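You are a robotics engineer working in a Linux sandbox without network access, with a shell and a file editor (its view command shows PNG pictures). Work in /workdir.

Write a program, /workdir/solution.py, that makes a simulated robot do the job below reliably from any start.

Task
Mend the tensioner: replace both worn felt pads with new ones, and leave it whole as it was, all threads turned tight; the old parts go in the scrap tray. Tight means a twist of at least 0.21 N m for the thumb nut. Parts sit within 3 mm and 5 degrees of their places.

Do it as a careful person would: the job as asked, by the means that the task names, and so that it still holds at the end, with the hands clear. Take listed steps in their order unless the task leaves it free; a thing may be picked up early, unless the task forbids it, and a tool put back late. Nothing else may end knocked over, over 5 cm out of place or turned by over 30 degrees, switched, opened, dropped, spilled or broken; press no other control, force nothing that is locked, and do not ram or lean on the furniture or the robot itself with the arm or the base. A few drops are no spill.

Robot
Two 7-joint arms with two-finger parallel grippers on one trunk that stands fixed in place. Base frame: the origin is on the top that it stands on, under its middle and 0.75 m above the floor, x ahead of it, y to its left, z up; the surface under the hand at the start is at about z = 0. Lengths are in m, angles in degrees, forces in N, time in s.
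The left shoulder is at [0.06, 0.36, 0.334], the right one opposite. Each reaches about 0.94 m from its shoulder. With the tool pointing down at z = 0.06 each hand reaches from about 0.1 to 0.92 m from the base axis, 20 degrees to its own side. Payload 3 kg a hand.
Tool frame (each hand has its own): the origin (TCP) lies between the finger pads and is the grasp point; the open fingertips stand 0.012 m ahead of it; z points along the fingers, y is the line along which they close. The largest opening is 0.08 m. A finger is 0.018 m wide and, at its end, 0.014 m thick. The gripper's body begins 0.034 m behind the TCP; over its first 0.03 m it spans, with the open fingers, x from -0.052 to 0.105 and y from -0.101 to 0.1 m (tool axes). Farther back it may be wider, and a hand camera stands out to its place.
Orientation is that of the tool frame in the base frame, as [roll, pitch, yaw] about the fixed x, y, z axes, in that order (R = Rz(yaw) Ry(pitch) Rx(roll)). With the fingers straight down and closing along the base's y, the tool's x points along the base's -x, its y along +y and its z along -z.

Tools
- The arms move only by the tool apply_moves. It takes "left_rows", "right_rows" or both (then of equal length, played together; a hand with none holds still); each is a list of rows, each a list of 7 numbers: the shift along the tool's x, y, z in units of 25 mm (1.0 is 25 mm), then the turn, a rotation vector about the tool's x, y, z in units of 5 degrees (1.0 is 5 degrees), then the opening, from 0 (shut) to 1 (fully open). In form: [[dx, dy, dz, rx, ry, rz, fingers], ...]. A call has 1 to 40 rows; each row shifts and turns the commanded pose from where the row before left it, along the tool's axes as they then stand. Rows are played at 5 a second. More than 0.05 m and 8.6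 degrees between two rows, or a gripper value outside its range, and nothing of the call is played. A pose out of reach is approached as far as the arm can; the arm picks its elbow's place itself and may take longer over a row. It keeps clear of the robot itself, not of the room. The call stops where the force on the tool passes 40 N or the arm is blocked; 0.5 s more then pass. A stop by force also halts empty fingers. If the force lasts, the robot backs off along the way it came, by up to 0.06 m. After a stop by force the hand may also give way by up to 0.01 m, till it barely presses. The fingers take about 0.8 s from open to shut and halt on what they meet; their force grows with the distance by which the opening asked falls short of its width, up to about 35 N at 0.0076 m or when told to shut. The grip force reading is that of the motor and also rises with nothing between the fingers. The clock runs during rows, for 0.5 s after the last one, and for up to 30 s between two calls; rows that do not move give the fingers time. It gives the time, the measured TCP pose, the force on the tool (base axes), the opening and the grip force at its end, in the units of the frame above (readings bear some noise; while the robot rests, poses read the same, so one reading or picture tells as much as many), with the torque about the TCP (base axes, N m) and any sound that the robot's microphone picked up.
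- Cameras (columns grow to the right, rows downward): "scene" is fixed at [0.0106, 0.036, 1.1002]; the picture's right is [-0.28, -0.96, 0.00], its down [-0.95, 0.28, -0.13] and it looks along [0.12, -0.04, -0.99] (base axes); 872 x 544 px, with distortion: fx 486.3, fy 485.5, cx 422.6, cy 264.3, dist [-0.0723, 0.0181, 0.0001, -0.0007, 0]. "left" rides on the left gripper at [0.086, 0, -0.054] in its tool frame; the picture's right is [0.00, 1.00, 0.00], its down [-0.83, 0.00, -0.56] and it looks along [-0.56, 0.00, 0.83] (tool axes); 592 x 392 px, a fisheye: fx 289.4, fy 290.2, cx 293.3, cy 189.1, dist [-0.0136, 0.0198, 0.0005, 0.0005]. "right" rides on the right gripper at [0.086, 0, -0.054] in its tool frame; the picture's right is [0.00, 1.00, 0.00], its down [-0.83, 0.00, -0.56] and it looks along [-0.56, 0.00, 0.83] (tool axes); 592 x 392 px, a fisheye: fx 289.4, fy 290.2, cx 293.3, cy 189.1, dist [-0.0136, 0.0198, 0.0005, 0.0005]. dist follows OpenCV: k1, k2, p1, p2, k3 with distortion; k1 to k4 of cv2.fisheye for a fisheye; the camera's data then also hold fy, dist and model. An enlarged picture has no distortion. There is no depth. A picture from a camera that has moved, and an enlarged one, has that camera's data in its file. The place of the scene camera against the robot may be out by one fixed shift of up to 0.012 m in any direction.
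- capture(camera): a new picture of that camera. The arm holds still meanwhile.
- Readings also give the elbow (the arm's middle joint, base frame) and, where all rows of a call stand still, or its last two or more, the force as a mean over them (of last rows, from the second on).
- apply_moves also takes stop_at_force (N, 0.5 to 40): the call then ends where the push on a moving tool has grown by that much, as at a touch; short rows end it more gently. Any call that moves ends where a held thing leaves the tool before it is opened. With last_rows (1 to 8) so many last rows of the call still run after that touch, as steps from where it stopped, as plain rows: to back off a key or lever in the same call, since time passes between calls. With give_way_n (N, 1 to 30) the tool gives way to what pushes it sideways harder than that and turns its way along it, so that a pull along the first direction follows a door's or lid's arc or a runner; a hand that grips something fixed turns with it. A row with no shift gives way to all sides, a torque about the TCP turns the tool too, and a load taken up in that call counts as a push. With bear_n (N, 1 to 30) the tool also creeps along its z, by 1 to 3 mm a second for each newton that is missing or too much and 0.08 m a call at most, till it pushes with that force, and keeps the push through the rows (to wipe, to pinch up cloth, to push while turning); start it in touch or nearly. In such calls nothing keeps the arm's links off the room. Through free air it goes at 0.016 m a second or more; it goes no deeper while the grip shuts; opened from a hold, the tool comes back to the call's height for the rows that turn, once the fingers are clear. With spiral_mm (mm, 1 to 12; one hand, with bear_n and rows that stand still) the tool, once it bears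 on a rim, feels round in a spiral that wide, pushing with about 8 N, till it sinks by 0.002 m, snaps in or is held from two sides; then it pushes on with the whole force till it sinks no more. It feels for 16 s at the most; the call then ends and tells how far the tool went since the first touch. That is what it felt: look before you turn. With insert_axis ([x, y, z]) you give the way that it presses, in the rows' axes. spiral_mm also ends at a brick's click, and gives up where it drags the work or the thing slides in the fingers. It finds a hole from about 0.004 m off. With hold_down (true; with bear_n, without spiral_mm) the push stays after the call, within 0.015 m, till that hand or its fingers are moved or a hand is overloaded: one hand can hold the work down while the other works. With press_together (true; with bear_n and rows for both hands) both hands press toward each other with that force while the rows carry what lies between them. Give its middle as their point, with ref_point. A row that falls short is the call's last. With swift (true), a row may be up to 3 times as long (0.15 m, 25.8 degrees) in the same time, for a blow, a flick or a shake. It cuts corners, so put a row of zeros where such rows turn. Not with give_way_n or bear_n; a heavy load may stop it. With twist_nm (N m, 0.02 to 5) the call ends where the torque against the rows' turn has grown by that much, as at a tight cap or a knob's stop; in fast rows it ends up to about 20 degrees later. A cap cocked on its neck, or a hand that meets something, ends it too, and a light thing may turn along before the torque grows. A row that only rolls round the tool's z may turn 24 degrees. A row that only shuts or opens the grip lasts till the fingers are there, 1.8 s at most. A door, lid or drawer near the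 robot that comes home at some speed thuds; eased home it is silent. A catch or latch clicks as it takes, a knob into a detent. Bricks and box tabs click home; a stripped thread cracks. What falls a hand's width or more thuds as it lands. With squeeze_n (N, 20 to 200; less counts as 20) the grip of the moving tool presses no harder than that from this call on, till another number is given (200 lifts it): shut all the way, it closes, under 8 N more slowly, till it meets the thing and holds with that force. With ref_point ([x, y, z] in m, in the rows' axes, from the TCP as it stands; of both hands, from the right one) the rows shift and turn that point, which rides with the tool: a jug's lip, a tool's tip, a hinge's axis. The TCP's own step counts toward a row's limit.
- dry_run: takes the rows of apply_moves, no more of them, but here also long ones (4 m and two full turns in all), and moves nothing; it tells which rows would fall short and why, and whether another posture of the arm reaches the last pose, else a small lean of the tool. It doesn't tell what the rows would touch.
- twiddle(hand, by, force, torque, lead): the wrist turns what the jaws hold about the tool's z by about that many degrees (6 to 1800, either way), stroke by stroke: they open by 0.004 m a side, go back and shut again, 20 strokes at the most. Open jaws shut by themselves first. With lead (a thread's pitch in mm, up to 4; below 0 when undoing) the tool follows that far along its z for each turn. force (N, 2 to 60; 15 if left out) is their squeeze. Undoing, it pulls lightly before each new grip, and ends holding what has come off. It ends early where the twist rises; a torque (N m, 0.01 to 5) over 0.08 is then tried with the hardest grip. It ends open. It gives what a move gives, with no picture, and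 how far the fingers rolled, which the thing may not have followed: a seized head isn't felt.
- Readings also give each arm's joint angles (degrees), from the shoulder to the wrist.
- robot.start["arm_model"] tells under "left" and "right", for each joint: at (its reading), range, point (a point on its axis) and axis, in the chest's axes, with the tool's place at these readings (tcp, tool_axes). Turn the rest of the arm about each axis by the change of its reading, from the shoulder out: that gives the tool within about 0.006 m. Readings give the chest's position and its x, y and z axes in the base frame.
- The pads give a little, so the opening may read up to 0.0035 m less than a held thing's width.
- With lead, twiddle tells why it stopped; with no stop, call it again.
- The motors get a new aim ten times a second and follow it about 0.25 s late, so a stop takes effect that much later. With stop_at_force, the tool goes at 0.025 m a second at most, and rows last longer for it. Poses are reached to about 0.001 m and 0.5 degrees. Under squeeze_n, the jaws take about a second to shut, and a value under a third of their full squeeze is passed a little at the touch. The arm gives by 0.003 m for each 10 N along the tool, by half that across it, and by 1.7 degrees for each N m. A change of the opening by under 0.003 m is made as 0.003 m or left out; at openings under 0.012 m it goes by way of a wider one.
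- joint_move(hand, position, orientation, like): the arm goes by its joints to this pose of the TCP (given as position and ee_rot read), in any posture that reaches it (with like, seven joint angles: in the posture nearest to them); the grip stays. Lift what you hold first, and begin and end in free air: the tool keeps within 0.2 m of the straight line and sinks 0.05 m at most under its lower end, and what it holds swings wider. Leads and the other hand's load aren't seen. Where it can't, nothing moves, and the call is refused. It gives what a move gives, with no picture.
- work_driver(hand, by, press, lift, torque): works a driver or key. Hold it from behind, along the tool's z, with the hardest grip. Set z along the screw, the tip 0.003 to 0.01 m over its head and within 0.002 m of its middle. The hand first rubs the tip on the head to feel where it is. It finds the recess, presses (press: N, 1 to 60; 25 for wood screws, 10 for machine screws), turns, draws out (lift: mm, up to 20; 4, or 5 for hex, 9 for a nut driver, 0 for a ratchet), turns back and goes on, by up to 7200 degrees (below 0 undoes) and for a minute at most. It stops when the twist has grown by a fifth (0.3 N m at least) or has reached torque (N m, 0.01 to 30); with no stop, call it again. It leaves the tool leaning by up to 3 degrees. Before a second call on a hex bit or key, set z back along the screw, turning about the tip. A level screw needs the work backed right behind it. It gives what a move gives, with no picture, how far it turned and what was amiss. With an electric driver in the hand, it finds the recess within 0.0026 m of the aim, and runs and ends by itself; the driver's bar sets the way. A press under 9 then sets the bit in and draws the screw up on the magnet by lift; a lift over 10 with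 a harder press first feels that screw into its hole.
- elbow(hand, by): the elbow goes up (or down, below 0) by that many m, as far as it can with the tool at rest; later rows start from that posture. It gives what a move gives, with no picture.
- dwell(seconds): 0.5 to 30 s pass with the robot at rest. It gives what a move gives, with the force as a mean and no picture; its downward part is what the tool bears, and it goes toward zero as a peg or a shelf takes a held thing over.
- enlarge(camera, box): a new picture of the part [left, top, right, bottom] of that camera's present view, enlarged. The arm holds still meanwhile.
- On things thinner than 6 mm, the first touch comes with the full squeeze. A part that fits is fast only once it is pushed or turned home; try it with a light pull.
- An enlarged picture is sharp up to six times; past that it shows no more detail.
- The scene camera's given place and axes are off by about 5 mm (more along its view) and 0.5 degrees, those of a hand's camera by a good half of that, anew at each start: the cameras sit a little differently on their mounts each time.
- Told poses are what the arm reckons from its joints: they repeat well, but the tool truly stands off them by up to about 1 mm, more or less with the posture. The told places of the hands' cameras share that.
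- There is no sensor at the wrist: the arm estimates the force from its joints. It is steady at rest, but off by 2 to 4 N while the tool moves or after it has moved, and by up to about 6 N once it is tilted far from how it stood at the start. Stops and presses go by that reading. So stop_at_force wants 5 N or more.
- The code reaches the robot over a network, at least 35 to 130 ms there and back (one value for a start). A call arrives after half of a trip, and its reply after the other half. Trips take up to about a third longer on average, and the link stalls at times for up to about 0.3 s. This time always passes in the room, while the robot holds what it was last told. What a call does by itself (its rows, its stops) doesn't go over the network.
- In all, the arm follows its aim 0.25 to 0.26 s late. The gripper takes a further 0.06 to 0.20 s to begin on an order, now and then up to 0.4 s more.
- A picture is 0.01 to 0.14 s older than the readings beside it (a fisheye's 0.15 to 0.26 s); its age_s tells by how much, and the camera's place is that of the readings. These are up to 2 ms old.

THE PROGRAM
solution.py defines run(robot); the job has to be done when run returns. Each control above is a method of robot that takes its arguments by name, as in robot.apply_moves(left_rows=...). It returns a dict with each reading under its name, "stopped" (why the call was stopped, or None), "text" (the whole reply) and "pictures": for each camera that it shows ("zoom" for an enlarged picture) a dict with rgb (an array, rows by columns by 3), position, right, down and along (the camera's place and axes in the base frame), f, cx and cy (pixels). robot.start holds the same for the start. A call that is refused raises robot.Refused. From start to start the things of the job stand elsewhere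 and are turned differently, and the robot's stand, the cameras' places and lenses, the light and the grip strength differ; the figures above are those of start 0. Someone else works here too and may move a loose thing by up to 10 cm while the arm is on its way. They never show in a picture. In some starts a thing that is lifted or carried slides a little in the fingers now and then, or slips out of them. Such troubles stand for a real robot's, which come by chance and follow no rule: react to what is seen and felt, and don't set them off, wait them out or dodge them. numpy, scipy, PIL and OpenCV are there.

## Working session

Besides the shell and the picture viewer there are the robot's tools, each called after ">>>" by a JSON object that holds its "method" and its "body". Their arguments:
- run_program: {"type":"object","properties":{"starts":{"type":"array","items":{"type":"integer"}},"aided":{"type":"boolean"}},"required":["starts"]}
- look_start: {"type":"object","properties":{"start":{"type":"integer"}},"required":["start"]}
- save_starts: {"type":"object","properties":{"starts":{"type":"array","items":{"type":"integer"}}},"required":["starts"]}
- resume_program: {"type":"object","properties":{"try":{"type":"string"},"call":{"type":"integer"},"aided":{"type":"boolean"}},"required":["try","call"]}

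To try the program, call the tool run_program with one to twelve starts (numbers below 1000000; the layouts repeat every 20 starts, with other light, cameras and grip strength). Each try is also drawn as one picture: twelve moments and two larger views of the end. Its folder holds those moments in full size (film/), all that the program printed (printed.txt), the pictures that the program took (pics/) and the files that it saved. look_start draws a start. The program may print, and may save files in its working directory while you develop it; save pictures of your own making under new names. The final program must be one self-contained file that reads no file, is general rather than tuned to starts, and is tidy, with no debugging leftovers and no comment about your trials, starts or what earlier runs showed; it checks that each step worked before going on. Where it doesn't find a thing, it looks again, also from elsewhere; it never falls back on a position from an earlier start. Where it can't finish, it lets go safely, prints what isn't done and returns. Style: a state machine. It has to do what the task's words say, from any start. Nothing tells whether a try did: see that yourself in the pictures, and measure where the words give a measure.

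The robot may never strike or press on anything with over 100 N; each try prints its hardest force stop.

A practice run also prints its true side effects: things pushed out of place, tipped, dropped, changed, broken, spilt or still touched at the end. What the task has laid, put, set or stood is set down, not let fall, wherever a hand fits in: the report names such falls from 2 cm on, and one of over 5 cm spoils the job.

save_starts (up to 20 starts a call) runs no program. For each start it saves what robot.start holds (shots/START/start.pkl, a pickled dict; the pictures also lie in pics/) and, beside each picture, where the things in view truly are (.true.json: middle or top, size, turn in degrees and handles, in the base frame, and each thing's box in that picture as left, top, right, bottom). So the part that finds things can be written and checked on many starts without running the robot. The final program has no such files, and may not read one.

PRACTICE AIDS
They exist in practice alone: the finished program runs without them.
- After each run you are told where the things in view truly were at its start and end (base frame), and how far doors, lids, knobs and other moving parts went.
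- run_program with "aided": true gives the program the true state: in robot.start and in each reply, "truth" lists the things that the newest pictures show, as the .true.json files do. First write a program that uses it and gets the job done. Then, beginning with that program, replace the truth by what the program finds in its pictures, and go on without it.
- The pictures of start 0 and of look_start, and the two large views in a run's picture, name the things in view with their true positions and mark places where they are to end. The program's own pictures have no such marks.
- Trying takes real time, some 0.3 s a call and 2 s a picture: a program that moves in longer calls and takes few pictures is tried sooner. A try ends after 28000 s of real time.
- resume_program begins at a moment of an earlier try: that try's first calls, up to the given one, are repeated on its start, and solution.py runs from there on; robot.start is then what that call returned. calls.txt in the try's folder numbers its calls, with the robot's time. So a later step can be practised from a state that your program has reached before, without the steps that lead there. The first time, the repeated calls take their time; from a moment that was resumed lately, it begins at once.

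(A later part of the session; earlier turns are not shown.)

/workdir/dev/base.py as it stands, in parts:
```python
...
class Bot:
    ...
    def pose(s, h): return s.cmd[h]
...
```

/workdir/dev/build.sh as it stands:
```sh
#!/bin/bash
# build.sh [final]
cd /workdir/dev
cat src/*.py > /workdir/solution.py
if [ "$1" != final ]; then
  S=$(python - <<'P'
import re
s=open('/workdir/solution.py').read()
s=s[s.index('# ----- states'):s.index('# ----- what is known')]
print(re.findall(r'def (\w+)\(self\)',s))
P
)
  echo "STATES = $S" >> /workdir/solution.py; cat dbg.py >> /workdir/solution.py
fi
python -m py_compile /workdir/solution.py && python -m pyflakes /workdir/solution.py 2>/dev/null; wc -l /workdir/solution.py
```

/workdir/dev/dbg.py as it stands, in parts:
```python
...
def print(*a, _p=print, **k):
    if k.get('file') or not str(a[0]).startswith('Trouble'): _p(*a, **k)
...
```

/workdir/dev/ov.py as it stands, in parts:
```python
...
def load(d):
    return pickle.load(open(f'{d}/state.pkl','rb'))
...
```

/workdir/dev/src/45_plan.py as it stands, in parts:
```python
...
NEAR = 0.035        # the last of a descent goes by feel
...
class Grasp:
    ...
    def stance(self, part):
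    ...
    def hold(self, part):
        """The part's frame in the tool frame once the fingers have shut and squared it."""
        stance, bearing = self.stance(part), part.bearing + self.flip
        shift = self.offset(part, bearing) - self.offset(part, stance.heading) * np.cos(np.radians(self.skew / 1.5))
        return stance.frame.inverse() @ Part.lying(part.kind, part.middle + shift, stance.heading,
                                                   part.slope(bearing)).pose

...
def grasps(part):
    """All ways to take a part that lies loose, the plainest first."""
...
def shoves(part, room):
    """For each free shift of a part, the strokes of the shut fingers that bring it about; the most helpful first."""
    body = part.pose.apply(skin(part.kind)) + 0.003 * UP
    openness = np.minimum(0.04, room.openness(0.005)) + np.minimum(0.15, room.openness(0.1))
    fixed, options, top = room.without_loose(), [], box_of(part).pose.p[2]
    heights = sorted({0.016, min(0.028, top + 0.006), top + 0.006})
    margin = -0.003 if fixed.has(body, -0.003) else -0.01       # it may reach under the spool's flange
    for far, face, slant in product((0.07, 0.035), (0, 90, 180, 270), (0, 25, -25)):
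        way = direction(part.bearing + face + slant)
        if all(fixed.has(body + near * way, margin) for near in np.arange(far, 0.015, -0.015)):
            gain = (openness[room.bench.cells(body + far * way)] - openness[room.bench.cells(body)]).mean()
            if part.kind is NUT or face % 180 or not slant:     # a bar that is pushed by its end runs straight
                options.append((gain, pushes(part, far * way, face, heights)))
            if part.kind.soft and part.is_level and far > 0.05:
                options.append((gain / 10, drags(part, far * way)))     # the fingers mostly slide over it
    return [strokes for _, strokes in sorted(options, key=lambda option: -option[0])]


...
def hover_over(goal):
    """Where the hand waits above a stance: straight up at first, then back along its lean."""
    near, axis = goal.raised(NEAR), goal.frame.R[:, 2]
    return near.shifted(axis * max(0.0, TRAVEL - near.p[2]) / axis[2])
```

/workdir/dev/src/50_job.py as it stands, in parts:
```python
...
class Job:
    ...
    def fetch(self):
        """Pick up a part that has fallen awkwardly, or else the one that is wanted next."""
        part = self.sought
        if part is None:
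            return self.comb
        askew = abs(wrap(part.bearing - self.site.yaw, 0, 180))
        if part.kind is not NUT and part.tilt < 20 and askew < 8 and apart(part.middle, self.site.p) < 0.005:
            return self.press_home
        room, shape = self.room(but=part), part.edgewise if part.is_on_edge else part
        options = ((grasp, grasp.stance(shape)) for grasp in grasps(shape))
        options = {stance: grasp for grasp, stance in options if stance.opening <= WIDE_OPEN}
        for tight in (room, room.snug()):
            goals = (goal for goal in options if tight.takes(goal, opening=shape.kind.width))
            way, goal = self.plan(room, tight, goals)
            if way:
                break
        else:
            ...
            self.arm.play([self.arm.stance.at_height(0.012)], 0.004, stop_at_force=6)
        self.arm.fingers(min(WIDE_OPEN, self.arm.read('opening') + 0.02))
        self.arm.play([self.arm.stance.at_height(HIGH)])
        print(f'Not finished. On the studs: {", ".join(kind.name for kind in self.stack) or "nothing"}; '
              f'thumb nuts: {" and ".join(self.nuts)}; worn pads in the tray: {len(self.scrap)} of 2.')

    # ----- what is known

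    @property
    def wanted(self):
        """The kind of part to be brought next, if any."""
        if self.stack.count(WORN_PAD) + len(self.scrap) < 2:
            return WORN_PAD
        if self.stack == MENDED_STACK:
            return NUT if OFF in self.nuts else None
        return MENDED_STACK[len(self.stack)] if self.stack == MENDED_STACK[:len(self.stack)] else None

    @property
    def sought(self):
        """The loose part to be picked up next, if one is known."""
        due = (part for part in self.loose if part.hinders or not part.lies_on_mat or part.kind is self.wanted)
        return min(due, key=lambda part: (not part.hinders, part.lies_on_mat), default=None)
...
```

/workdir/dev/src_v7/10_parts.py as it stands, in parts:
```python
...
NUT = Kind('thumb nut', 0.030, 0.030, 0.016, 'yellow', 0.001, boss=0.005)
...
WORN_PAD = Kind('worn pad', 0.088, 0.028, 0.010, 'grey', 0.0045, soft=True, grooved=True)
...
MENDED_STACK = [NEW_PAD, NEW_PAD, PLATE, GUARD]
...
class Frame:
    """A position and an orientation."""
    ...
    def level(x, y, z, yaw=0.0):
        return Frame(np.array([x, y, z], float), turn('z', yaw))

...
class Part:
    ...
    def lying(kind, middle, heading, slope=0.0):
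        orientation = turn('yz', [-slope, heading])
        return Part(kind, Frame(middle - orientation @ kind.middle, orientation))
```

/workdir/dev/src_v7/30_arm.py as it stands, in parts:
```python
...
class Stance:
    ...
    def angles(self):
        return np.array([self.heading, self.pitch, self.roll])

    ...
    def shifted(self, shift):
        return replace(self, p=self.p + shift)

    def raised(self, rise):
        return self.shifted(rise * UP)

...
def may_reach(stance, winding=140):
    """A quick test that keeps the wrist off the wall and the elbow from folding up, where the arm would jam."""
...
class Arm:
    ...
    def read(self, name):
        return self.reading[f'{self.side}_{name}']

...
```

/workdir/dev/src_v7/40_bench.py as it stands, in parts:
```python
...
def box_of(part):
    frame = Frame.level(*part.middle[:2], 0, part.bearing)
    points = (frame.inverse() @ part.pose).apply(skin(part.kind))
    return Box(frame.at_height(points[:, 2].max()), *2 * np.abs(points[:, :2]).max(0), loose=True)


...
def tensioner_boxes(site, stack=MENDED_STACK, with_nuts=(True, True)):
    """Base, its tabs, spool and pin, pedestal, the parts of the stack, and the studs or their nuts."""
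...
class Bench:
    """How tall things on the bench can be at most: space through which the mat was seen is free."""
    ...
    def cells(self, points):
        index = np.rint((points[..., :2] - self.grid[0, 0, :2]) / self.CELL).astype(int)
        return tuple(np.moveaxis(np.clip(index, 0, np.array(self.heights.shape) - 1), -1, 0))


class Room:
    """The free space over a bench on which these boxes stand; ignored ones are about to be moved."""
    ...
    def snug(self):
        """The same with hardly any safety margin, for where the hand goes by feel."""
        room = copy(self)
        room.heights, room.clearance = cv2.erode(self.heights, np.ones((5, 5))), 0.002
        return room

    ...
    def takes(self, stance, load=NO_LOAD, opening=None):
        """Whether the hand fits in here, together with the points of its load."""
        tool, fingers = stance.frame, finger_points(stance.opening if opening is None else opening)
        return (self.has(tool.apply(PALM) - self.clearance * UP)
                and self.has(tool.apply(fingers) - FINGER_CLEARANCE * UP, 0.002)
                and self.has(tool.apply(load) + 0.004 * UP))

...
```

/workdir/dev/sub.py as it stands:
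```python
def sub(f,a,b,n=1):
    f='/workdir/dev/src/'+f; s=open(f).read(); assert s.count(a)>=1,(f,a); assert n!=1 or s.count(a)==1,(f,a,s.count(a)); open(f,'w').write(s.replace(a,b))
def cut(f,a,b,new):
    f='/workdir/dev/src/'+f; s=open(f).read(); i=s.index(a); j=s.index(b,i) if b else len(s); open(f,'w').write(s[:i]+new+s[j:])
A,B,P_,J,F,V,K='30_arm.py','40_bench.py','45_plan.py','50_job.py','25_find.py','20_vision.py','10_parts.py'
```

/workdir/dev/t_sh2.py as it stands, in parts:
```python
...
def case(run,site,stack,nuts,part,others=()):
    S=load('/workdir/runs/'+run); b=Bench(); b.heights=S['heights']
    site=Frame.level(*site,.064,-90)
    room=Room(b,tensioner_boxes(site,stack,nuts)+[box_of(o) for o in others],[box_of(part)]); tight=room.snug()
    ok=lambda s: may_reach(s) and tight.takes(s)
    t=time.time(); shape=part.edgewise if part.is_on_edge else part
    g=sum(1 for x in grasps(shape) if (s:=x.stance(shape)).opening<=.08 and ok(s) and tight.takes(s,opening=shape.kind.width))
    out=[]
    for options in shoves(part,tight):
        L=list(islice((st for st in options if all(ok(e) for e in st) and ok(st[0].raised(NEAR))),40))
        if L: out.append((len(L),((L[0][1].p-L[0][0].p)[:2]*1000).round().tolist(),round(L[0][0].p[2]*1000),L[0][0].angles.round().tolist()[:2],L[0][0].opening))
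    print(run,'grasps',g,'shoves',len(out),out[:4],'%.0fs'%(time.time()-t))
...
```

```bash
cd /workdir; awk '/shove call 715/,/shove call 871/' runs/064_start767/log.txt | grep -v "truth\|  see\|dry " | grep "stop_at_force\|shove\|SEARCH" | cut -c1-260 | head -50; cat runs/064_start767/printed.txt | tail -5
```

```text
   718 t1016.4 {'right_rows': 12, 'stop_at_force': 6.0} [167.1, 4.2, 16.7] [-179.9, 0.0, -180.0] F [0.7, -0.6, 0.3] Mz -0.02 op 0.0 34.7 J [80, 20, -3, 156, 15, 4, 63]  
   719 t1019.1 {'right_rows': 11, 'stop_at_force': 20} [166.9, 47.0, 16.2] [-179.9, 0.0, -180.0] F [0.4, -1.1, -1.1] Mz 0.01 op 0.0 34.9 J [83, 23, -5, 149, 14, 8, 65]  
   720 t1020.7 {'right_rows': 5, 'stop_at_force': 15} [166.8, 47.1, 41.3] [-179.9, 0.0, -180.0] F [0.2, 0.4, -0.4] Mz -0.02 op 0.0 35.0 J [85, 18, -8, 150, 12, 12, 67]  
  SEARCH worn pad [725, 729, 733, 737, 741] sure 0.74 [168.0, 104.0, 6.0] tilt 180 bearing -90
   744 t1060.4 {'right_rows': 15, 'stop_at_force': 6.0} [167.4, 104.9, 21.1] [-179.9, 0.1, 166.9] F [0.7, -0.4, 0.4] Mz -0.01 op 0.0 34.5 J [107, 30, -24, 137, 38, 19, 63] : the force on the tool changed by as much as was asked; the 
   745 t1064.6 {'right_rows': 18, 'stop_at_force': 20} [167.5, 34.9, 20.8] [179.9, 0.0, 166.8] F [0.3, 3.3, 7.4] Mz -0.13 op 0.0 35.7 J [103, 24, -20, 149, 43, 12, 56]  
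   746 t1066.2 {'right_rows': 5, 'stop_at_force': 15} [167.3, 34.2, 44.8] [-180.0, 0.1, 166.9] F [0.7, -0.2, -0.2] Mz -0.1 op 0.0 34.7 J [108, 19, -26, 151, 36, 14, 61]  
  SEARCH worn pad [751, 755, 759, 763, 767] sure 0.71 [171.0, 77.0, 6.0] tilt 1 bearing -90
   770 t1102.6 {'right_rows': 12, 'stop_at_force': 6.0} [163.1, 12.7, 17.1] [179.9, -0.2, -135.5] F [2.2, -0.7, -1.4] Mz -0.07 op 0.0 31.7 J [107, 24, -21, 151, 52, 11, -9]  
   771 t1105.3 {'right_rows': 11, 'stop_at_force': 20} [163.5, 56.7, 16.7] [179.9, -0.2, -135.5] F [0.8, -1.2, -0.3] Mz -0.05 op 0.0 32.1 J [109, 27, -24, 144, 47, 15, -3]  
   772 t1106.9 {'right_rows': 5, 'stop_at_force': 15} [163.5, 57.1, 41.7] [179.9, -0.2, -135.5] F [2.6, -0.7, 0.7] Mz -0.02 op 0.0 31.6 J [114, 23, -30, 146, 41, 18, 2]  
  SEARCH worn pad [777, 781, 785, 789, 793] sure 0.74 [178.0, 113.0, 6.0] tilt 179 bearing 82
   796 t1137.4 {'right_rows': 12, 'stop_at_force': 6.0} [188.5, 177.0, 16.7] [179.8, 0.0, -8.3] F [-0.4, -0.4, 0.6] Mz -0.05 op 0.0 33.6 J [115, 43, -36, 121, 48, 32, -127]  
   797 t1140.2 {'right_rows': 11, 'stop_at_force': 20} [181.9, 135.1, 17.3] [179.8, 0.1, -8.3] F [-0.2, -0.5, -0.1] Mz 0.03 op 0.0 34.1 J [117, 38, -35, 129, 50, 28, -130]  
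   798 t1141.7 {'right_rows': 5, 'stop_at_force': 15} [181.7, 135.0, 42.0] [179.8, 0.1, -8.3] F [0.3, -0.3, -1.1] Mz -0.03 op 0.0 33.9 J [121, 35, -39, 130, 48, 30, -128]  
  SEARCH worn pad [803, 807, 811, 815, 819] sure 0.74 [172.0, 78.0, 7.0] tilt 179 bearing -98
   822 t1177.3 {'right_rows': 15, 'stop_at_force': 6.0} [172.2, 78.4, 21.5] [-179.9, -0.2, -179.5] F [0.8, -1.0, 1.2] Mz 0.04 op 0.0 30.4 J [129, 37, -44, 138, 63, 28, 31] : the force on the tool changed by as much as was asked; the 
   823 t1178.5 {'right_rows': 18, 'stop_at_force': 20} [170.2, 85.7, 21.5] [-179.8, -0.2, -179.5] F [1.4, -1.6, 1.5] Mz -0.05 op 0.0 0.3 J [128, 37, -43, 137, 61, 28, 33]  the force on the tool passed its limit at 40 N (the reading 
   824 t1180.1 {'right_rows': 5, 'stop_at_force': 15} [170.2, 85.8, 47.0] [-179.8, -0.2, -179.5] F [1.1, -1.5, 0.4] Mz -0.03 op 0.0 0.0 J [131, 33, -47, 139, 56, 29, 36]  
  SEARCH worn pad [829, 833, 837, 841, 845] sure 0.70 [173.0, 78.0, 5.0] tilt 1 bearing 82
   848 t1219.9 {'right_rows': 15, 'stop_at_force': 6.0} [172.9, 77.8, 21.9] [179.9, -0.1, -164.4] F [1.0, -2.0, 1.6] Mz -0.02 op 0.0 33.7 J [127, 36, -42, 139, 62, 27, 16] : the force on the tool changed by as much as was asked; the 
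   849 t1221.8 {'right_rows': 18, 'stop_at_force': 20} [166.3, 97.8, 21.5] [-179.9, 0.0, -164.3] F [0.6, -0.1, 2.5] Mz -0.02 op 0.0 0.0 J [126, 37, -41, 136, 58, 27, 20]  the force on the tool passed its limit at 40 N (the reading 
   850 t1223.4 {'right_rows': 5, 'stop_at_force': 15} [166.8, 97.6, 46.3] [180.0, 0.0, -164.3] F [1.3, -1.2, 0.2] Mz 0.05 op 0.0 0.0 J [129, 33, -45, 138, 54, 28, 24]  
  SEARCH worn pad [855, 859, 863, 867, 871] sure 0.72 [172.0, 80.0, 6.0] tilt 1 bearing -98
A thumb nut is tight, at 0.46 N m.
Not finished. On the studs: new pad, new pad, pressure plate, wire guard; thumb nuts: tight and off; worn pads in the tray: 2 of 2.
```

```bash
cd /workdir; dev/build.sh >/dev/null; cat > dev/t_sh3.py <<'P'
exec(open('/workdir/dev/t_sh2.py').read().rsplit("if __name__",1)[0])
S=load('/workdir/runs/064_start767'); b=Bench(); b.heights=S['heights']
site=Frame.level(.237,.08,.064,-90)
for y in (-.02,0,.02,.04,.068,.09,.105,.12,.14,.16):
    part=Part(WORN_PAD,Frame.level(.167,y,.01,-90))
    room=Room(b,tensioner_boxes(site,[WORN_PAD],(0,0)),[box_of(part)]); tight=room.snug()
    print(y,sum(1 for x in grasps(part) if may_reach(s:=x.stance(part)) and tight.takes(s) and tight.takes(s,opening=.028)),end='; ')
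print()
part=Part(WORN_PAD,Frame.level(.167,.068,.01,-90))
room=Room(b,tensioner_boxes(site,[WORN_PAD],(0,0)),[box_of(part)]); tight=room.snug()
for options in shoves(part,tight):
    L=list(options); 
    G=[(s,e) for s,e in L if tight.takes(e) and tight.takes(s) and may_reach(s) and may_reach(e)]
    print(((L[0][1].p-L[0][0].p)[:2]*1000).round(),len(L),len(G),G and (G[0][0].angles.round(),G[0][0].opening,(G[0][0].p*1000).round()))
P
python dev/t_sh3.py; awk '/shove call 715/,/718 t1016/' runs/064_start767/log.txt | cut -c1-220
```

```text
-0.02 193; 0 132; 0.02 61; 0.04 6; 0.068 0; 0.09 0; 0.105 0; 0.12 0; 0.14 14; 0.16 41; 
[ 0. 43.] 330 41 (array([-180.,    0.,    0.]), 0.0, array([167.,   4.,  16.]))
[ 0. 78.] 330 30 (array([-180.,    0.,    0.]), 0.0, array([167.,   4.,  16.]))
[-30.  63.] 171 32 (array([-179.,    0.,    0.]), 0.0, array([167.,  68.,  24.]))
[ 0. 70.] 171 26 (array([-194.,    0.,    0.]), 0.0, array([167.,  68.,  24.]))
[  0. -70.] 171 28 (array([-194.,    0.,    0.]), 0.0, array([167.,  68.,  24.]))
[-63.  30.] 171 17 (array([-179.,    0.,    0.]), 0.0, array([167.,  68.,  24.]))
[-30. -63.] 171 13 (array([-149.,    0.,    0.]), 0.0, array([167.,  68.,  24.]))
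[  0. -78.] 330 31 (array([-180.,    0.,    0.]), 0.0, array([167., 132.,  16.]))
[  0. -43.] 330 45 (array([-180.,    0.,    0.]), 0.0, array([167., 132.,  16.]))
[-70.   0.] 171 5 (array([-179.,    0.,    0.]), 0.0, array([167.,  68.,  24.]))
[-63. -30.] 171 3 (array([-135.,    0.,    0.]), 0.0, array([167.,  43.,  24.]))
[-40.  15.] 360 0 []
[-43.   0.] 360 0 []
[-40. -15.] 360 0 []
[-71.  30.] 360 0 []
[-78.   0.] 360 0 []
[-71. -30.] 360 0 []
STATE shove call 715 t1008 held None ['worn'] ['off', 'off'] [-1, -1] loose [('new pad', [406.0, -270.0]), ('worn pad', [167.0, 68.0]), ('pressure plate', [300.0, -52.0]), ('wire guard', [359.0, -156.0]), ('thumb nut', [
   717 t1013.4 {'right_rows': 12} [166.4, 4.6, 51.5] [-179.9, -0.1, 179.9] F [1.2, -1.4, 0.1] Mz 0.08 op 0.0 34.7 J [84, 13, -8, 158, 11, 10, 66]  
   718 t1016.4 {'right_rows': 12, 'stop_at_force': 6.0} [167.1, 4.2, 16.7] [-179.9, 0.0, -180.0] F [0.7, -0.6, 0.3] Mz -0.02 op 0.0 34.7 J [80, 20, -3, 156, 15, 4, 63]  
```

```bash
cd /workdir/dev/src; python - <<'P'
exec(open('../sub.py').read())
sub(P_,"""    heights = sorted({0.016, min(0.028, top + 0.006), top + 0.006})
""","""    heights = sorted({0.016, min(0.028, top + 0.006), top + 0.006})
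    holds = [grasp.stance(part.shape) for grasp in grasps(part.shape)[:300:5]]
""")
sub(P_,"""            if part.kind is NUT or face % 180 or not slant:""","""            gain += min(0.1, np.mean([room.takes(hold.shifted(far * way)) for hold in holds]))
            if part.kind is NUT or face % 180 or not slant:""")
sub(K,'''    @property
    def edgewise(self):
        """A bar on its edge, taken for a narrow and tall one that stands upright."""
        kind, upward''','''    @property
    def shape(self):
        """The part as the fingers meet it: a bar on its edge is taken for a narrow and tall one that stands upright."""
        if self.kind is NUT or abs(self.pose.R[2, 1]) < 1.4 * abs(self.pose.R[2, 2]):
            return self
        kind, upward''')
sub(K,'''    @property
    def is_on_edge(self):
        return self.kind is not NUT and abs(self.pose.R[2, 1]) > 1.4 * abs(self.pose.R[2, 2])

''','')
sub(J,"room, shape = self.room(but=part), part.edgewise if part.is_on_edge else part","room, shape = self.room(but=part), part.shape")
P
grep -n "is_on_edge\|edgewise" *.py ../dbg.py ../juggle.py; cd /workdir; sed -i 's/part.edgewise if part.is_on_edge else part/part.shape/' dev/t_sh2.py; dev/build.sh; python dev/t_sh3.py | head -8;  python dev/t_sh2.py
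```

```text
2190 /workdir/solution.py
-0.02 193; 0 132; 0.02 61; 0.04 6; 0.068 0; 0.09 0; 0.105 0; 0.12 0; 0.14 14; 0.16 41; 
[ 0. 78.] 330 30 (array([-180.,    0.,    0.]), 0.0, array([167.,   4.,  16.]))
[  0. -78.] 330 31 (array([-180.,    0.,    0.]), 0.0, array([167., 132.,  16.]))
[-40.  15.] 360 0 []
[-43.   0.] 360 0 []
[-40. -15.] 360 0 []
[-71.  30.] 360 0 []
[  0. -43.] 330 45 (array([-180.,    0.,    0.]), 0.0, array([167., 132.,  16.]))
063_start743 grasps 2 shoves 4 [(4, [-3.0, -78.0], 46, [-2.0, 35.0], 0.0), (4, [-2.0, -43.0], 46, [-2.0, 35.0], 0.0), (3, [3.0, 78.0], 46, [-182.0, -10.0], 0.0), (2, [2.0, 43.0], 46, [-182.0, -10.0], 0.0)] 3s
063_start750 grasps 0 shoves 0 [] 4s
063_start758 grasps 0 shoves 2 [(6, [10.0, 77.0], 48, [-165.0, 20.0], 0.0), (14, [4.0, 42.0], 48, [15.0, -20.0], 0.0)] 3s
```

```bash
cd /workdir; cat > dev/t_sh4.py <<'P'
exec(open('/workdir/dev/t_sh2.py').read().rsplit("if __name__",1)[0])
S=load('/workdir/runs/064_start767'); b=Bench(); b.heights=S['heights']
site=Frame.level(.237,.08,.064,-90)
part=Part.lying(NUT,np.array([.393,.042,.015]),158,-90)
room=Room(b,tensioner_boxes(site,MENDED_STACK,(1,0)),[box_of(part)]); tight=room.snug()
print(sum(1 for x in grasps(part) if may_reach(s:=x.stance(part)) and tight.takes(s) and tight.takes(s,opening=.03)))
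for options in shoves(part,tight):
    L=list(options); 
    G=[(s,e) for s,e in L if tight.takes(e) and tight.takes(s) and may_reach(s) and may_reach(e)]
    if G: print(((L[0][1].p-L[0][0].p)[:2]*1000).round(),len(L),len(G),sum(room.takes(hover_over(s)) for s,e in G),sum(tight.takes(s.raised(NEAR)) for s,e in G),G and (G[0][0].angles.round(),G[0][0].opening,(G[0][0].p*1000).round()))
im=np.uint8(np.clip(room.heights/.28*255,0,255)); im=cv2.applyColorMap(im,cv2.COLORMAP_JET)
for p in ((.393,.042),(.237,.08),(.331,.077),(.5,.136)): im[b.cells(np.array([*p,0.]))]=255
cv2.imwrite('/tmp/h.png',cv2.resize(im,None,fx=3,fy=3,interpolation=cv2.INTER_NEAREST))
P
python dev/t_sh4.py; awk '/shove call 1612/,/TROUBLE clear/' runs/064_start767/log.txt | grep -v truth | cut -c1-200 | tail -22
```

```text
0
STATE shove call 1612 t2324 held None ['new', 'new', 'pressure', 'wire'] ['tight', 'off'] [np.int64(12), -1] loose [('thumb nut', [383.0, 50.0])] dry 295 cpu409
   1614 t2326.6 {'right_rows': 9} [355.7, 60.9, 220.5] [179.9, 0.2, 156.7] F [0.8, -1.7, -1.6] Mz 0.03 op 0.0801 0.1 J [-42, -40, 92, 129, 48, 59, 45]  
   1615 t2327.3 {'right_rows': 1} [355.6, 60.9, 220.5] [179.9, 0.2, 156.8] F [0.8, -1.7, -1.6] Mz 0.03 op 0.0801 0.0 J [-42, -40, 92, 129, 48, 59, 45]  
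   1618 t2329.6 {'right_rows': 8} [358.6, 30.9, 149.5] [180.0, -0.1, -142.9] F [0.1, -0.8, 1.3] Mz 0.02 op 0.0801 0.0 J [-54, -29, 108, 136, 42, 42, -14]  
   1619 t2330.4 {'right_rows': 1} [358.5, 30.9, 149.6] [-180.0, 0.0, -143.2] F [0.1, -0.8, 1.2] Mz 0.03 op 0.0801 0.0 J [-53, -29, 108, 136, 42, 42, -14]  
   1622 t2332.7 {'right_rows': 8} [328.8, 1.1, 220.0] [-179.7, 0.0, -82.9] F [0.9, -0.2, -0.1] Mz -0.08 op 0.0801 0.1 J [-15, -18, 69, 144, 24, 45, -61]  
   1623 t2333.4 {'right_rows': 1} [328.9, 1.0, 219.9] [-179.9, 0.1, -83.1] F [1.3, -0.4, 0.0] Mz -0.08 op 0.0801 0.0 J [-15, -18, 69, 144, 24, 45, -61]  
   1626 t2335.8 {'right_rows': 8} [397.2, -22.1, 219.8] [-180.0, 0.2, -23.3] F [1.3, -0.5, -0.6] Mz 0.08 op 0.0801 0.0 J [-14, -5, 59, 140, 6, 43, -116]  
   1627 t2336.5 {'right_rows': 1} [397.1, -22.1, 219.8] [-180.0, 0.1, -23.6] F [1.4, -0.5, -0.6] Mz 0.08 op 0.0801 0.0 J [-14, -5, 59, 140, 6, 43, -116]  
   1630 t2340.0 {'right_rows': 13} [323.5, 86.6, 219.4] [179.7, -0.2, 36.8] F [1.9, -0.7, -0.2] Mz 0.0 op 0.0801 0.1 J [6, 6, 54, 132, -8, 45, -152]  
   1631 t2340.8 {'right_rows': 1} [323.6, 86.5, 219.2] [179.7, -0.2, 36.7] F [2.0, -1.0, 0.0] Mz -0.01 op 0.0801 0.1 J [6, 6, 54, 132, -8, 44, -152]  
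  SEARCH thumb nut [1616, 1620, 1624, 1628, 1632] sure 0.57 [392.0, 43.0, 16.0] tilt 93 bearing 158
STATE clear_the_way call 1632 t2341 held None ['new', 'new', 'pressure', 'wire'] ['tight', 'off'] [np.int64(12), -1] loose [('thumb nut', [385.0, 46.0])] dry 300 cpu417
TROUBLE clear_the_way 1632 the hand cannot get at the thumb nut
```

View /tmp/h.png

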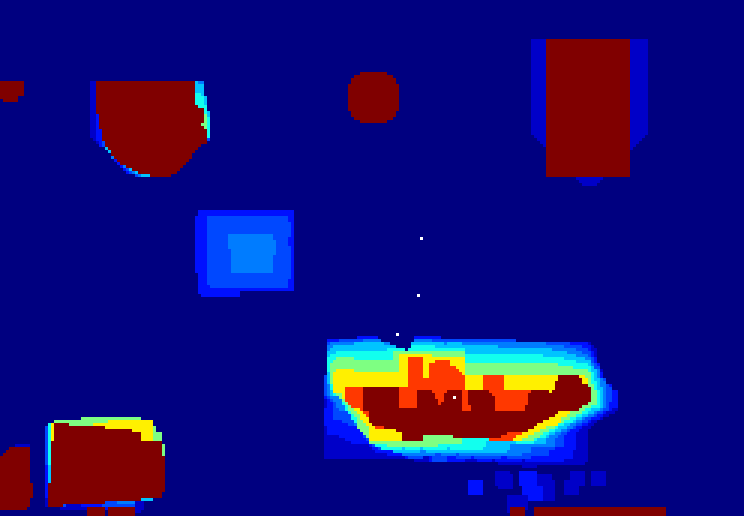

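```bash
cd /workdir; ls runs/064_start767/pics | tail -3; ls runs/064_start767/pics | wc -l; ls runs/064_start767/film
```

```text
995_right.png
999_right.json
999_right.png
620
00_0s.png
01_47s.png
02_122s.png
03_199s.png
04_387s.png
05_620s.png
06_876s.png
07_1093s.png
08_1499s.png
09_1857s.png
10_2408s.png
11_2582s.png
```

```bash
cd /workdir; dev/build.sh; awk 'length>120 {print FILENAME": "FNR}' dev/src/*.py
```

```text
2190 /workdir/solution.py
```

>>> {"method": "run_program", "body": {"starts": [800,801,802,803,804,805,806,807,808,809,810,811], "aided": true}}

```text
start 800: the program ran to its end; ended at 985 s after 671 calls; force stops 2, the hardest at 40 N; side effects: none; picture: runs/065_start800/film.png
truly, at the start (base frame, m): felt pad middle [0.059, 0.227, 0.005], turned -160.0 degrees; felt pad middle [0.285, 0.264, 0.005], turned -146.0 degrees; wire guard middle [0.287, 0.08, 0.06], turned -90.0 degrees; thumb nut middle [0.287, 0.112, 0.072], turned -90.0 degrees; thumb nut middle [0.287, 0.048, 0.072], turned -90.0 degrees; scrap tray top [0.307, -0.21, 0.004], turned -90.0 degrees; leaflet middle [0.542, 0.116, 0.133], turned -90.0 degrees
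truly, at the end (base frame, m): felt pad middle [0.287, 0.08, 0.033], turned -90.0 degrees; wire guard middle [0.287, 0.079, 0.06], turned -90.0 degrees; thumb nut middle [0.287, 0.048, 0.072], turned -111.0 degrees; thumb nut middle [0.287, 0.112, 0.072], turned -113.0 degrees; worn felt pad middle [0.305, -0.232, 0.009], turned 0.0 degrees; worn felt pad middle [0.32, -0.188, 0.009], turned 0.0 degrees; scrap tray top [0.307, -0.21, 0.004], turned -90.0 degrees; scrap tray middle [0.307, -0.21, 0.014], turned -90.0 degrees
A thumb nut is tight, at 0.56 N m.
A thumb nut is tight, at 0.39 N m.
The tensioner is mended.

start 801: the program ran to its end; ended at 1300 s after 847 calls; force stops 0; side effects: none; picture: runs/065_start801/film.png
truly, at the start (base frame, m): felt pad middle [0.374, 0.242, 0.005], turned 108.0 degrees; felt pad middle [0.207, 0.12, 0.005], turned -106.0 degrees; pressure plate middle [0.287, -0.02, 0.052], turned -90.0 degrees; wire guard middle [0.287, -0.02, 0.06], turned -90.0 degrees; thumb nut middle [0.287, 0.012, 0.072], turned -90.0 degrees; thumb nut middle [0.287, -0.052, 0.072], turned -90.0 degrees; worn felt pad middle [0.287, -0.02, 0.033], turned -90.0 degrees; worn felt pad middle [0.287, -0.02, 0.043], turned -90.0 degrees; scrap tray top [0.307, -0.31, 0.004], turned -90.0 degrees; leaflet middle [0.566, 0.032, 0.133], turned -87.0 degrees; scrap tray middle [0.307, -0.31, 0.014], turned -90.0 degrees; stock carton middle [0.647, -0.54, 0.05], turned -87.0 degrees
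truly, at the end (base frame, m): felt pad middle [0.287, -0.02, 0.043], turned 90.0 degrees; felt pad middle [0.286, -0.02, 0.033], turned -90.0 degrees; wire guard middle [0.286, -0.02, 0.06], turned -90.0 degrees; thumb nut middle [0.287, -0.052, 0.072], turned -111.0 degrees; thumb nut middle [0.287, 0.012, 0.072], turned -116.0 degrees; worn felt pad middle [0.316, -0.336, 0.019], turned 0.0 degrees; worn felt pad middle [0.318, -0.302, 0.009], turned -90.0 degrees; scrap tray top [0.307, -0.314, 0.004], turned -90.0 degrees; scrap tray middle [0.307, -0.314, 0.014], turned -90.0 degrees; leaflet middle [0.566, 0.032, 0.133], turned -87.0 degrees
A thumb nut is tight, at 0.39 N m.
A thumb nut is tight, at 0.32 N m.
The tensioner is mended.

start 802: the program ran to its end; ended at 858 s after 563 calls; force stops 0; side effects: none; picture: runs/065_start802/film.png
truly, at the start (base frame, m): felt pad middle [0.188, 0.248, 0.005], turned -31.0 degrees; felt pad middle [0.382, 0.24, 0.005], turned 130.0 degrees; pressure plate middle [0.287, 0.08, 0.052], turned -90.0 degrees; wire guard middle [0.287, 0.08, 0.06], turned -90.0 degrees; thumb nut middle [0.287, 0.112, 0.072], turned -90.0 degrees; thumb nut middle [0.287, 0.048, 0.072], turned -90.0 degrees; worn felt pad middle [0.287, 0.08, 0.033], turned -90.0 degrees; worn felt pad middle [0.287, 0.08, 0.043], turned -90.0 degrees; scrap tray top [0.307, -0.21, 0.004], turned -90.0 degrees; leaflet middle [0.54, 0.002, 0.133], turned -88.0 degrees; scrap tray middle [0.307, -0.21, 0.014], turned -90.0 degrees
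truly, at the end (base frame, m): felt pad middle [0.287, 0.08, 0.033], turned -90.0 degrees; felt pad middle [0.287, 0.08, 0.043], turned 90.0 degrees; pressure plate middle [0.287, 0.08, 0.052], turned -90.0 degrees; wire guard middle [0.288, 0.08, 0.06], turned -90.0 degrees; thumb nut middle [0.287, 0.048, 0.072], turned -107.0 degrees; thumb nut middle [0.287, 0.112, 0.072], turned -117.0 degrees; worn felt pad middle [0.304, -0.233, 0.009], turned 0.0 degrees; worn felt pad middle [0.319, -0.188, 0.009], turned 0.0 degrees; scrap tray top [0.307, -0.21, 0.004], turned -90.0 degrees; scrap tray middle [0.307, -0.21, 0.014], turned -90.0 degrees; leaflet middle [0.54, 0.002, 0.133], turned -88.0 degrees
A thumb nut is tight, at 0.41 N m.
A thumb nut is tight, at 0.57 N m.
The tensioner is mended.

start 803: the program ran to its end; ended at 797 s after 473 calls; force stops 0; side effects: none; picture: runs/065_start803/film.png
truly, at the start (base frame, m): felt pad middle [0.119, 0.167, 0.005], turned -85.0 degrees; felt pad middle [0.403, 0.154, 0.005], turned -73.0 degrees; pressure plate middle [0.287, -0.02, 0.052], turned -90.0 degrees; wire guard middle [0.287, -0.02, 0.06], turned -90.0 degrees; thumb nut middle [0.287, 0.012, 0.072], turned -90.0 degrees; thumb nut middle [0.287, -0.052, 0.072], turned -90.0 degrees; worn felt pad middle [0.287, -0.02, 0.033], turned -90.0 degrees; worn felt pad middle [0.287, -0.02, 0.043], turned -90.0 degrees; scrap tray top [0.307, -0.31, 0.004], turned -90.0 degrees; leaflet middle [0.589, -0.108, 0.133], turned -80.0 degrees; stock carton middle [0.647, -0.54, 0.05], turned -87.0 degrees; scrap tray middle [0.307, -0.31, 0.014], turned -90.0 degrees
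truly, at the end (base frame, m): felt pad middle [0.287, -0.021, 0.043], turned -90.0 degrees; felt pad middle [0.287, -0.02, 0.033], turned -90.0 degrees; pressure plate middle [0.287, -0.02, 0.052], turned -90.0 degrees; wire guard middle [0.287, -0.02, 0.06], turned -90.0 degrees; thumb nut middle [0.287, -0.052, 0.072], turned -107.0 degrees; thumb nut middle [0.287, 0.012, 0.072], turned 68.0 degrees; worn felt pad middle [0.317, -0.335, 0.009], turned 179.0 degrees; worn felt pad middle [0.316, -0.287, 0.009], turned 180.0 degrees; scrap tray top [0.307, -0.31, 0.004], turned -90.0 degrees; leaflet middle [0.589, -0.108, 0.133], turned -80.0 degrees; scrap tray middle [0.307, -0.31, 0.014], turned -90.0 degrees
A thumb nut is tight, at 0.48 N m.
A thumb nut is tight, at 0.59 N m.
The tensioner is mended.

start 804: the program ran to its end; ended at 824 s after 498 calls; force stops 0; side effects: none; picture: runs/065_start804/film.png
truly, at the start (base frame, m): felt pad middle [0.093, 0.159, 0.005], turned -30.0 degrees; felt pad middle [0.304, 0.292, 0.005], turned -30.0 degrees; pressure plate middle [0.237, 0.13, 0.052], turned -90.0 degrees; wire guard middle [0.237, 0.13, 0.06], turned -90.0 degrees; thumb nut middle [0.237, 0.162, 0.072], turned -90.0 degrees; thumb nut middle [0.237, 0.098, 0.072], turned -90.0 degrees; worn felt pad middle [0.237, 0.13, 0.033], turned -90.0 degrees; worn felt pad middle [0.237, 0.13, 0.043], turned -90.0 degrees; scrap tray top [0.257, -0.16, 0.004], turned -90.0 degrees; leaflet middle [0.533, 0.029, 0.133], turned -84.0 degrees; scrap tray middle [0.257, -0.16, 0.014], turned -90.0 degrees
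truly, at the end (base frame, m): felt pad middle [0.236, 0.13, 0.033], turned -90.0 degrees; felt pad middle [0.237, 0.13, 0.043], turned -90.0 degrees; pressure plate middle [0.237, 0.131, 0.052], turned -90.0 degrees; wire guard middle [0.238, 0.131, 0.06], turned -90.0 degrees; thumb nut middle [0.237, 0.098, 0.072], turned -108.0 degrees; thumb nut middle [0.237, 0.162, 0.072], turned -112.0 degrees; worn felt pad middle [0.251, -0.184, 0.009], turned -180.0 degrees; worn felt pad middle [0.267, -0.137, 0.009], turned 0.0 degrees; scrap tray top [0.257, -0.16, 0.004], turned -90.0 degrees; scrap tray middle [0.257, -0.16, 0.014], turned -90.0 degrees; leaflet middle [0.533, 0.029, 0.133], turned -84.0 degrees; stock carton middle [0.597, -0.39, 0.05], turned -87.0 degrees
A thumb nut is tight, at 0.37 N m.
A thumb nut is tight, at 0.49 N m.
The tensioner is mended.

start 805: the program ran to its end; ended at 791 s after 468 calls; force stops 0; side effects: none; picture: runs/065_start805/film.png
truly, at the start (base frame, m): felt pad middle [0.12, 0.102, 0.005], turned 104.0 degrees; felt pad middle [0.292, 0.202, 0.005], turned 26.0 degrees; wire guard middle [0.287, 0.03, 0.06], turned -90.0 degrees; thumb nut middle [0.287, 0.062, 0.072], turned -90.0 degrees; thumb nut middle [0.287, -0.002, 0.072], turned -90.0 degrees; scrap tray top [0.307, -0.26, 0.004], turned -90.0 degrees; leaflet middle [0.537, -0.1, 0.133], turned -103.0 degrees; stock carton middle [0.647, -0.49, 0.05], turned -87.0 degrees; scrap tray middle [0.307, -0.26, 0.014], turned -90.0 degrees
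truly, at the end (base frame, m): felt pad middle [0.287, 0.031, 0.033], turned 90.0 degrees; felt pad middle [0.287, 0.03, 0.043], turned 90.0 degrees; wire guard middle [0.287, 0.03, 0.06], turned -90.0 degrees; thumb nut middle [0.287, -0.002, 0.072], turned -112.0 degrees; thumb nut middle [0.287, 0.062, 0.072], turned -107.0 degrees; worn felt pad middle [0.316, -0.282, 0.009], turned 1.0 degrees; worn felt pad middle [0.32, -0.239, 0.009], turned 180.0 degrees; scrap tray top [0.307, -0.26, 0.004], turned -90.0 degrees; leaflet middle [0.537, -0.1, 0.133], turned -103.0 degrees; scrap tray middle [0.307, -0.26, 0.014], turned -90.0 degrees
A thumb nut is tight, at 0.48 N m.
A thumb nut is tight, at 0.41 N m.
The tensioner is mended.

start 806: the program ran to its end; ended at 879 s after 539 calls; force stops 0; side effects: none; picture: runs/065_start806/film.png
truly, at the start (base frame, m): felt pad middle [0.383, 0.369, 0.005], turned -66.0 degrees; felt pad middle [0.163, 0.22, 0.005], turned 10.0 degrees; pressure plate middle [0.287, 0.18, 0.052], turned -90.0 degrees; wire guard middle [0.287, 0.18, 0.06], turned -90.0 degrees; thumb nut middle [0.287, 0.212, 0.072], turned -90.0 degrees; thumb nut middle [0.287, 0.148, 0.072], turned -90.0 degrees; worn felt pad middle [0.287, 0.18, 0.033], turned -90.0 degrees; worn felt pad middle [0.287, 0.18, 0.043], turned -90.0 degrees; scrap tray top [0.307, -0.11, 0.004], turned -90.0 degrees; leaflet middle [0.56, 0.287, 0.133], turned -91.0 degrees
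truly, at the end (base frame, m): felt pad middle [0.287, 0.181, 0.043], turned 90.0 degrees; felt pad middle [0.287, 0.181, 0.033], turned 90.0 degrees; pressure plate middle [0.287, 0.18, 0.052], turned -90.0 degrees; wire guard middle [0.287, 0.18, 0.06], turned -90.0 degrees; thumb nut middle [0.287, 0.148, 0.072], turned -110.0 degrees; thumb nut middle [0.287, 0.212, 0.072], turned -114.0 degrees; worn felt pad middle [0.307, -0.134, 0.009], turned 180.0 degrees; worn felt pad middle [0.307, -0.084, 0.009], turned 0.0 degrees; scrap tray top [0.307, -0.11, 0.004], turned -90.0 degrees; scrap tray middle [0.307, -0.11, 0.014], turned -90.0 degrees; stock carton middle [0.647, -0.34, 0.05], turned -87.0 degrees
A thumb nut is tight, at 0.36 N m.
A thumb nut is tight, at 0.43 N m.
The tensioner is mended.

start 807: the program ran to its end; ended at 773 s after 474 calls; force stops 0; side effects: none; picture: runs/065_start807/film.png
truly, at the start (base frame, m): felt pad middle [0.304, 0.252, 0.005], turned -143.0 degrees; pressure plate middle [0.237, 0.08, 0.052], turned -90.0 degrees; wire guard middle [0.237, 0.08, 0.06], turned -90.0 degrees; thumb nut middle [0.237, 0.112, 0.072], turned -90.0 degrees; thumb nut middle [0.237, 0.048, 0.072], turned -90.0 degrees; worn felt pad middle [0.237, 0.08, 0.033], turned -90.0 degrees; worn felt pad middle [0.237, 0.08, 0.043], turned -90.0 degrees; scrap tray top [0.257, -0.21, 0.004], turned -90.0 degrees; leaflet middle [0.499, 0.137, 0.133], turned -91.0 degrees
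truly, at the end (base frame, m): felt pad middle [0.237, 0.079, 0.033], turned 90.0 degrees; felt pad middle [0.237, 0.079, 0.043], turned -90.0 degrees; pressure plate middle [0.237, 0.08, 0.052], turned -90.0 degrees; wire guard middle [0.237, 0.08, 0.06], turned -90.0 degrees; thumb nut middle [0.237, 0.048, 0.072], turned -112.0 degrees; thumb nut middle [0.237, 0.112, 0.072], turned -112.0 degrees; worn felt pad middle [0.264, -0.231, 0.009], turned -180.0 degrees; worn felt pad middle [0.255, -0.191, 0.009], turned 180.0 degrees; scrap tray top [0.257, -0.21, 0.004], turned -90.0 degrees; scrap tray middle [0.257, -0.21, 0.014], turned -90.0 degrees
A thumb nut is tight, at 0.30 N m.
A thumb nut is tight, at 0.47 N m.
The tensioner is mended.

start 808: the program ran to its end; ended at 837 s after 519 calls; force stops 0; side effects: none; picture: runs/065_start808/film.png
truly, at the start (base frame, m): felt pad middle [0.361, 0.269, 0.005], turned 64.0 degrees; felt pad middle [0.152, 0.062, 0.005], turned -168.0 degrees; pressure plate middle [0.287, 0.08, 0.052], turned -90.0 degrees; wire guard middle [0.287, 0.08, 0.06], turned -90.0 degrees; thumb nut middle [0.287, 0.112, 0.072], turned -90.0 degrees; thumb nut middle [0.287, 0.048, 0.072], turned -90.0 degrees; worn felt pad middle [0.287, 0.08, 0.033], turned -90.0 degrees; worn felt pad middle [0.287, 0.08, 0.043], turned -90.0 degrees; scrap tray top [0.307, -0.21, 0.004], turned -90.0 degrees; leaflet middle [0.612, 0.175, 0.133], turned -85.0 degrees; scrap tray middle [0.307, -0.21, 0.014], turned -90.0 degrees
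truly, at the end (base frame, m): felt pad middle [0.287, 0.08, 0.043], turned 90.0 degrees; felt pad middle [0.287, 0.081, 0.033], turned 90.0 degrees; pressure plate middle [0.287, 0.08, 0.052], turned -90.0 degrees; wire guard middle [0.288, 0.08, 0.06], turned -90.0 degrees; thumb nut middle [0.287, 0.048, 0.072], turned -111.0 degrees; thumb nut middle [0.287, 0.112, 0.072], turned -108.0 degrees; worn felt pad middle [0.303, -0.232, 0.009], turned 1.0 degrees; worn felt pad middle [0.317, -0.188, 0.009], turned 0.0 degrees; scrap tray top [0.307, -0.21, 0.004], turned -90.0 degrees; scrap tray middle [0.307, -0.21, 0.014], turned -90.0 degrees
A thumb nut is tight, at 0.52 N m.
A thumb nut is tight, at 0.36 N m.
The tensioner is mended.

start 809: the program ran to its end; ended at 974 s after 627 calls; force stops 0; side effects: none; picture: runs/065_start809/film.png
truly, at the start (base frame, m): felt pad middle [0.358, 0.208, 0.005], turned 172.0 degrees; felt pad middle [0.152, 0.034, 0.005], turned -11.0 degrees; pressure plate middle [0.287, 0.03, 0.052], turned -90.0 degrees; wire guard middle [0.287, 0.03, 0.06], turned -90.0 degrees; thumb nut middle [0.287, 0.062, 0.072], turned -90.0 degrees; thumb nut middle [0.287, -0.002, 0.072], turned -90.0 degrees; worn felt pad middle [0.287, 0.03, 0.033], turned -90.0 degrees; worn felt pad middle [0.287, 0.03, 0.043], turned -90.0 degrees; scrap tray top [0.307, -0.26, 0.004], turned -90.0 degrees; leaflet middle [0.588, -0.033, 0.133], turned -80.0 degrees; stock carton middle [0.647, -0.49, 0.05], turned -87.0 degrees
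truly, at the end (base frame, m): felt pad middle [0.287, 0.03, 0.043], turned 90.0 degrees; felt pad middle [0.287, 0.03, 0.033], turned -90.0 degrees; wire guard middle [0.286, 0.03, 0.06], turned -90.0 degrees; thumb nut middle [0.287, -0.002, 0.072], turned -110.0 degrees; thumb nut middle [0.287, 0.062, 0.072], turned -123.0 degrees; worn felt pad middle [0.317, -0.282, 0.009], turned 1.0 degrees; worn felt pad middle [0.318, -0.237, 0.009], turned -180.0 degrees; scrap tray top [0.307, -0.26, 0.004], turned -90.0 degrees; scrap tray middle [0.307, -0.26, 0.014], turned -90.0 degrees; leaflet middle [0.588, -0.033, 0.133], turned -80.0 degrees
A thumb nut is tight, at 0.45 N m.
A thumb nut is tight, at 0.48 N m.
The tensioner is mended.

start 810: the program ran to its end; ended at 969 s after 610 calls; force stops 0; side effects: none; picture: runs/065_start810/film.png
truly, at the start (base frame, m): felt pad middle [0.225, 0.305, 0.005], turned 159.0 degrees; felt pad middle [0.353, 0.158, 0.005], turned 137.0 degrees; wire guard middle [0.287, -0.02, 0.06], turned -90.0 degrees; thumb nut middle [0.287, 0.012, 0.072], turned -90.0 degrees; thumb nut middle [0.287, -0.052, 0.072], turned -90.0 degrees; worn felt pad middle [0.287, -0.02, 0.033], turned -90.0 degrees; worn felt pad middle [0.287, -0.02, 0.043], turned -90.0 degrees; scrap tray top [0.307, -0.31, 0.004], turned -90.0 degrees; leaflet middle [0.572, -0.073, 0.133], turned -92.0 degrees; scrap tray middle [0.307, -0.31, 0.014], turned -90.0 degrees; stock carton middle [0.647, -0.54, 0.05], turned -87.0 degrees
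truly, at the end (base frame, m): felt pad middle [0.287, -0.02, 0.043], turned 90.0 degrees; felt pad middle [0.287, -0.019, 0.033], turned 90.0 degrees; wire guard middle [0.287, -0.02, 0.06], turned -90.0 degrees; thumb nut middle [0.287, -0.052, 0.072], turned -106.0 degrees; thumb nut middle [0.287, 0.012, 0.072], turned 7.0 degrees; worn felt pad middle [0.316, -0.335, 0.009], turned 179.0 degrees; worn felt pad middle [0.316, -0.286, 0.009], turned 180.0 degrees; scrap tray top [0.307, -0.31, 0.004], turned -90.0 degrees; leaflet middle [0.572, -0.073, 0.133], turned -92.0 degrees; scrap tray middle [0.307, -0.31, 0.014], turned -90.0 degrees
A thumb nut is tight, at 0.45 N m.
A thumb nut is tight, at 0.38 N m.
The tensioner is mended.

start 811: the program ran to its end; ended at 836 s after 535 calls; force stops 2, the hardest at 40 N; side effects: none; picture: runs/065_start811/film.png
truly, at the start (base frame, m): felt pad middle [0.164, 0.147, 0.005], turned -100.0 degrees; felt pad middle [0.336, 0.305, 0.005], turned -125.0 degrees; wire guard middle [0.287, 0.08, 0.06], turned -90.0 degrees; thumb nut middle [0.287, 0.112, 0.072], turned -90.0 degrees; thumb nut middle [0.287, 0.048, 0.072], turned -90.0 degrees; worn felt pad middle [0.287, 0.08, 0.033], turned -90.0 degrees; worn felt pad middle [0.287, 0.08, 0.043], turned -90.0 degrees; scrap tray top [0.307, -0.21, 0.004], turned -90.0 degrees; leaflet middle [0.585, 0.17, 0.133], turned -77.0 degrees; scrap tray middle [0.307, -0.21, 0.014], turned -90.0 degrees; stock carton middle [0.647, -0.44, 0.05], turned -87.0 degrees
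truly, at the end (base frame, m): felt pad middle [0.287, 0.08, 0.033], turned -90.0 degrees; felt pad middle [0.287, 0.08, 0.043], turned -90.0 degrees; wire guard middle [0.288, 0.08, 0.06], turned -90.0 degrees; thumb nut middle [0.287, 0.048, 0.072], turned -111.0 degrees; thumb nut middle [0.287, 0.112, 0.072], turned -18.0 degrees; worn felt pad middle [0.304, -0.232, 0.009], turned 0.0 degrees; worn felt pad middle [0.321, -0.187, 0.009], turned 0.0 degrees; scrap tray top [0.307, -0.21, 0.004], turned -90.0 degrees; scrap tray middle [0.307, -0.21, 0.014], turned -90.0 degrees
A thumb nut is tight, at 0.49 N m.
A thumb nut is tight, at 0.38 N m.
The tensioner is mended.
```

```bash
cd /workdir; for s in 800 801 802 803 804 805 806 807 808 809 810 811; do echo "== $s"; grep "^TROUBLE\|passed its limit" runs/065_start$s/log.txt | cut -c1-150; done
```

```text
== 800
   317 t511.9 {'right_rows': 1} [43.1, 225.4, 28.7] [-179.9, 25.3, -115.3] F [-2.8, 5.2, 5.9] Mz -0.07 op 0.004 34.6 J [46, 47, 43, 120, -101, 34, 102
TROUBLE fetch 329 the fingers did not shut on the new pad
   400 t575.6 {'right_rows': 1} [69.9, 223.8, 15.2] [-179.5, 24.7, -106.0] F [3.9, -3.2, 1.0] Mz -0.16 op 0.0205 34.6 J [25, 68, 61, 121, -114, 48, 84
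== 801
TROUBLE set_aside 105 stopped in row 5 (right hand): the held thing left the tool; the commanded pose is now the measured one
TROUBLE set_aside 356 stopped in row 11 (right hand): the held thing left the tool; the commanded pose is now the measured one
== 802
== 803
== 804
== 805
== 806
== 807
== 808
TROUBLE lift_off 182 the worn pad has left the fingers
== 809
TROUBLE set_aside 146 stopped in row 17 (right hand): the held thing left the tool; the commanded pose is now the measured one
TROUBLE fetch 512 stopped in row 5 (right hand): the held thing left the tool; the commanded pose is now the measured one
== 810
TROUBLE set_aside 61 stopped in row 5 (right hand): the held thing left the tool; the commanded pose is now the measured one
TROUBLE fit_part 398 the wire guard does not go down on the studs
== 811
TROUBLE set_aside 61 stopped in row 6 (right hand): the held thing left the tool; the commanded pose is now the measured one
   179 t327.9 {'right_rows': 13, 'stop_at_force': 6} [449.6, -193.6, 14.4] [179.8, 0.1, -90.1] F [0.9, -0.4, 0.9] Mz 0.06 op 0.0427 40.1 J [-104, -35,
   199 t354.0 {'right_rows': 13, 'stop_at_force': 6} [118.5, -14.9, 14.6] [-179.9, -0.1, 0.0] F [-0.2, -1.0, -1.3] Mz 0.09 op 0.0354 40.0 J [42, 23, 2
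```

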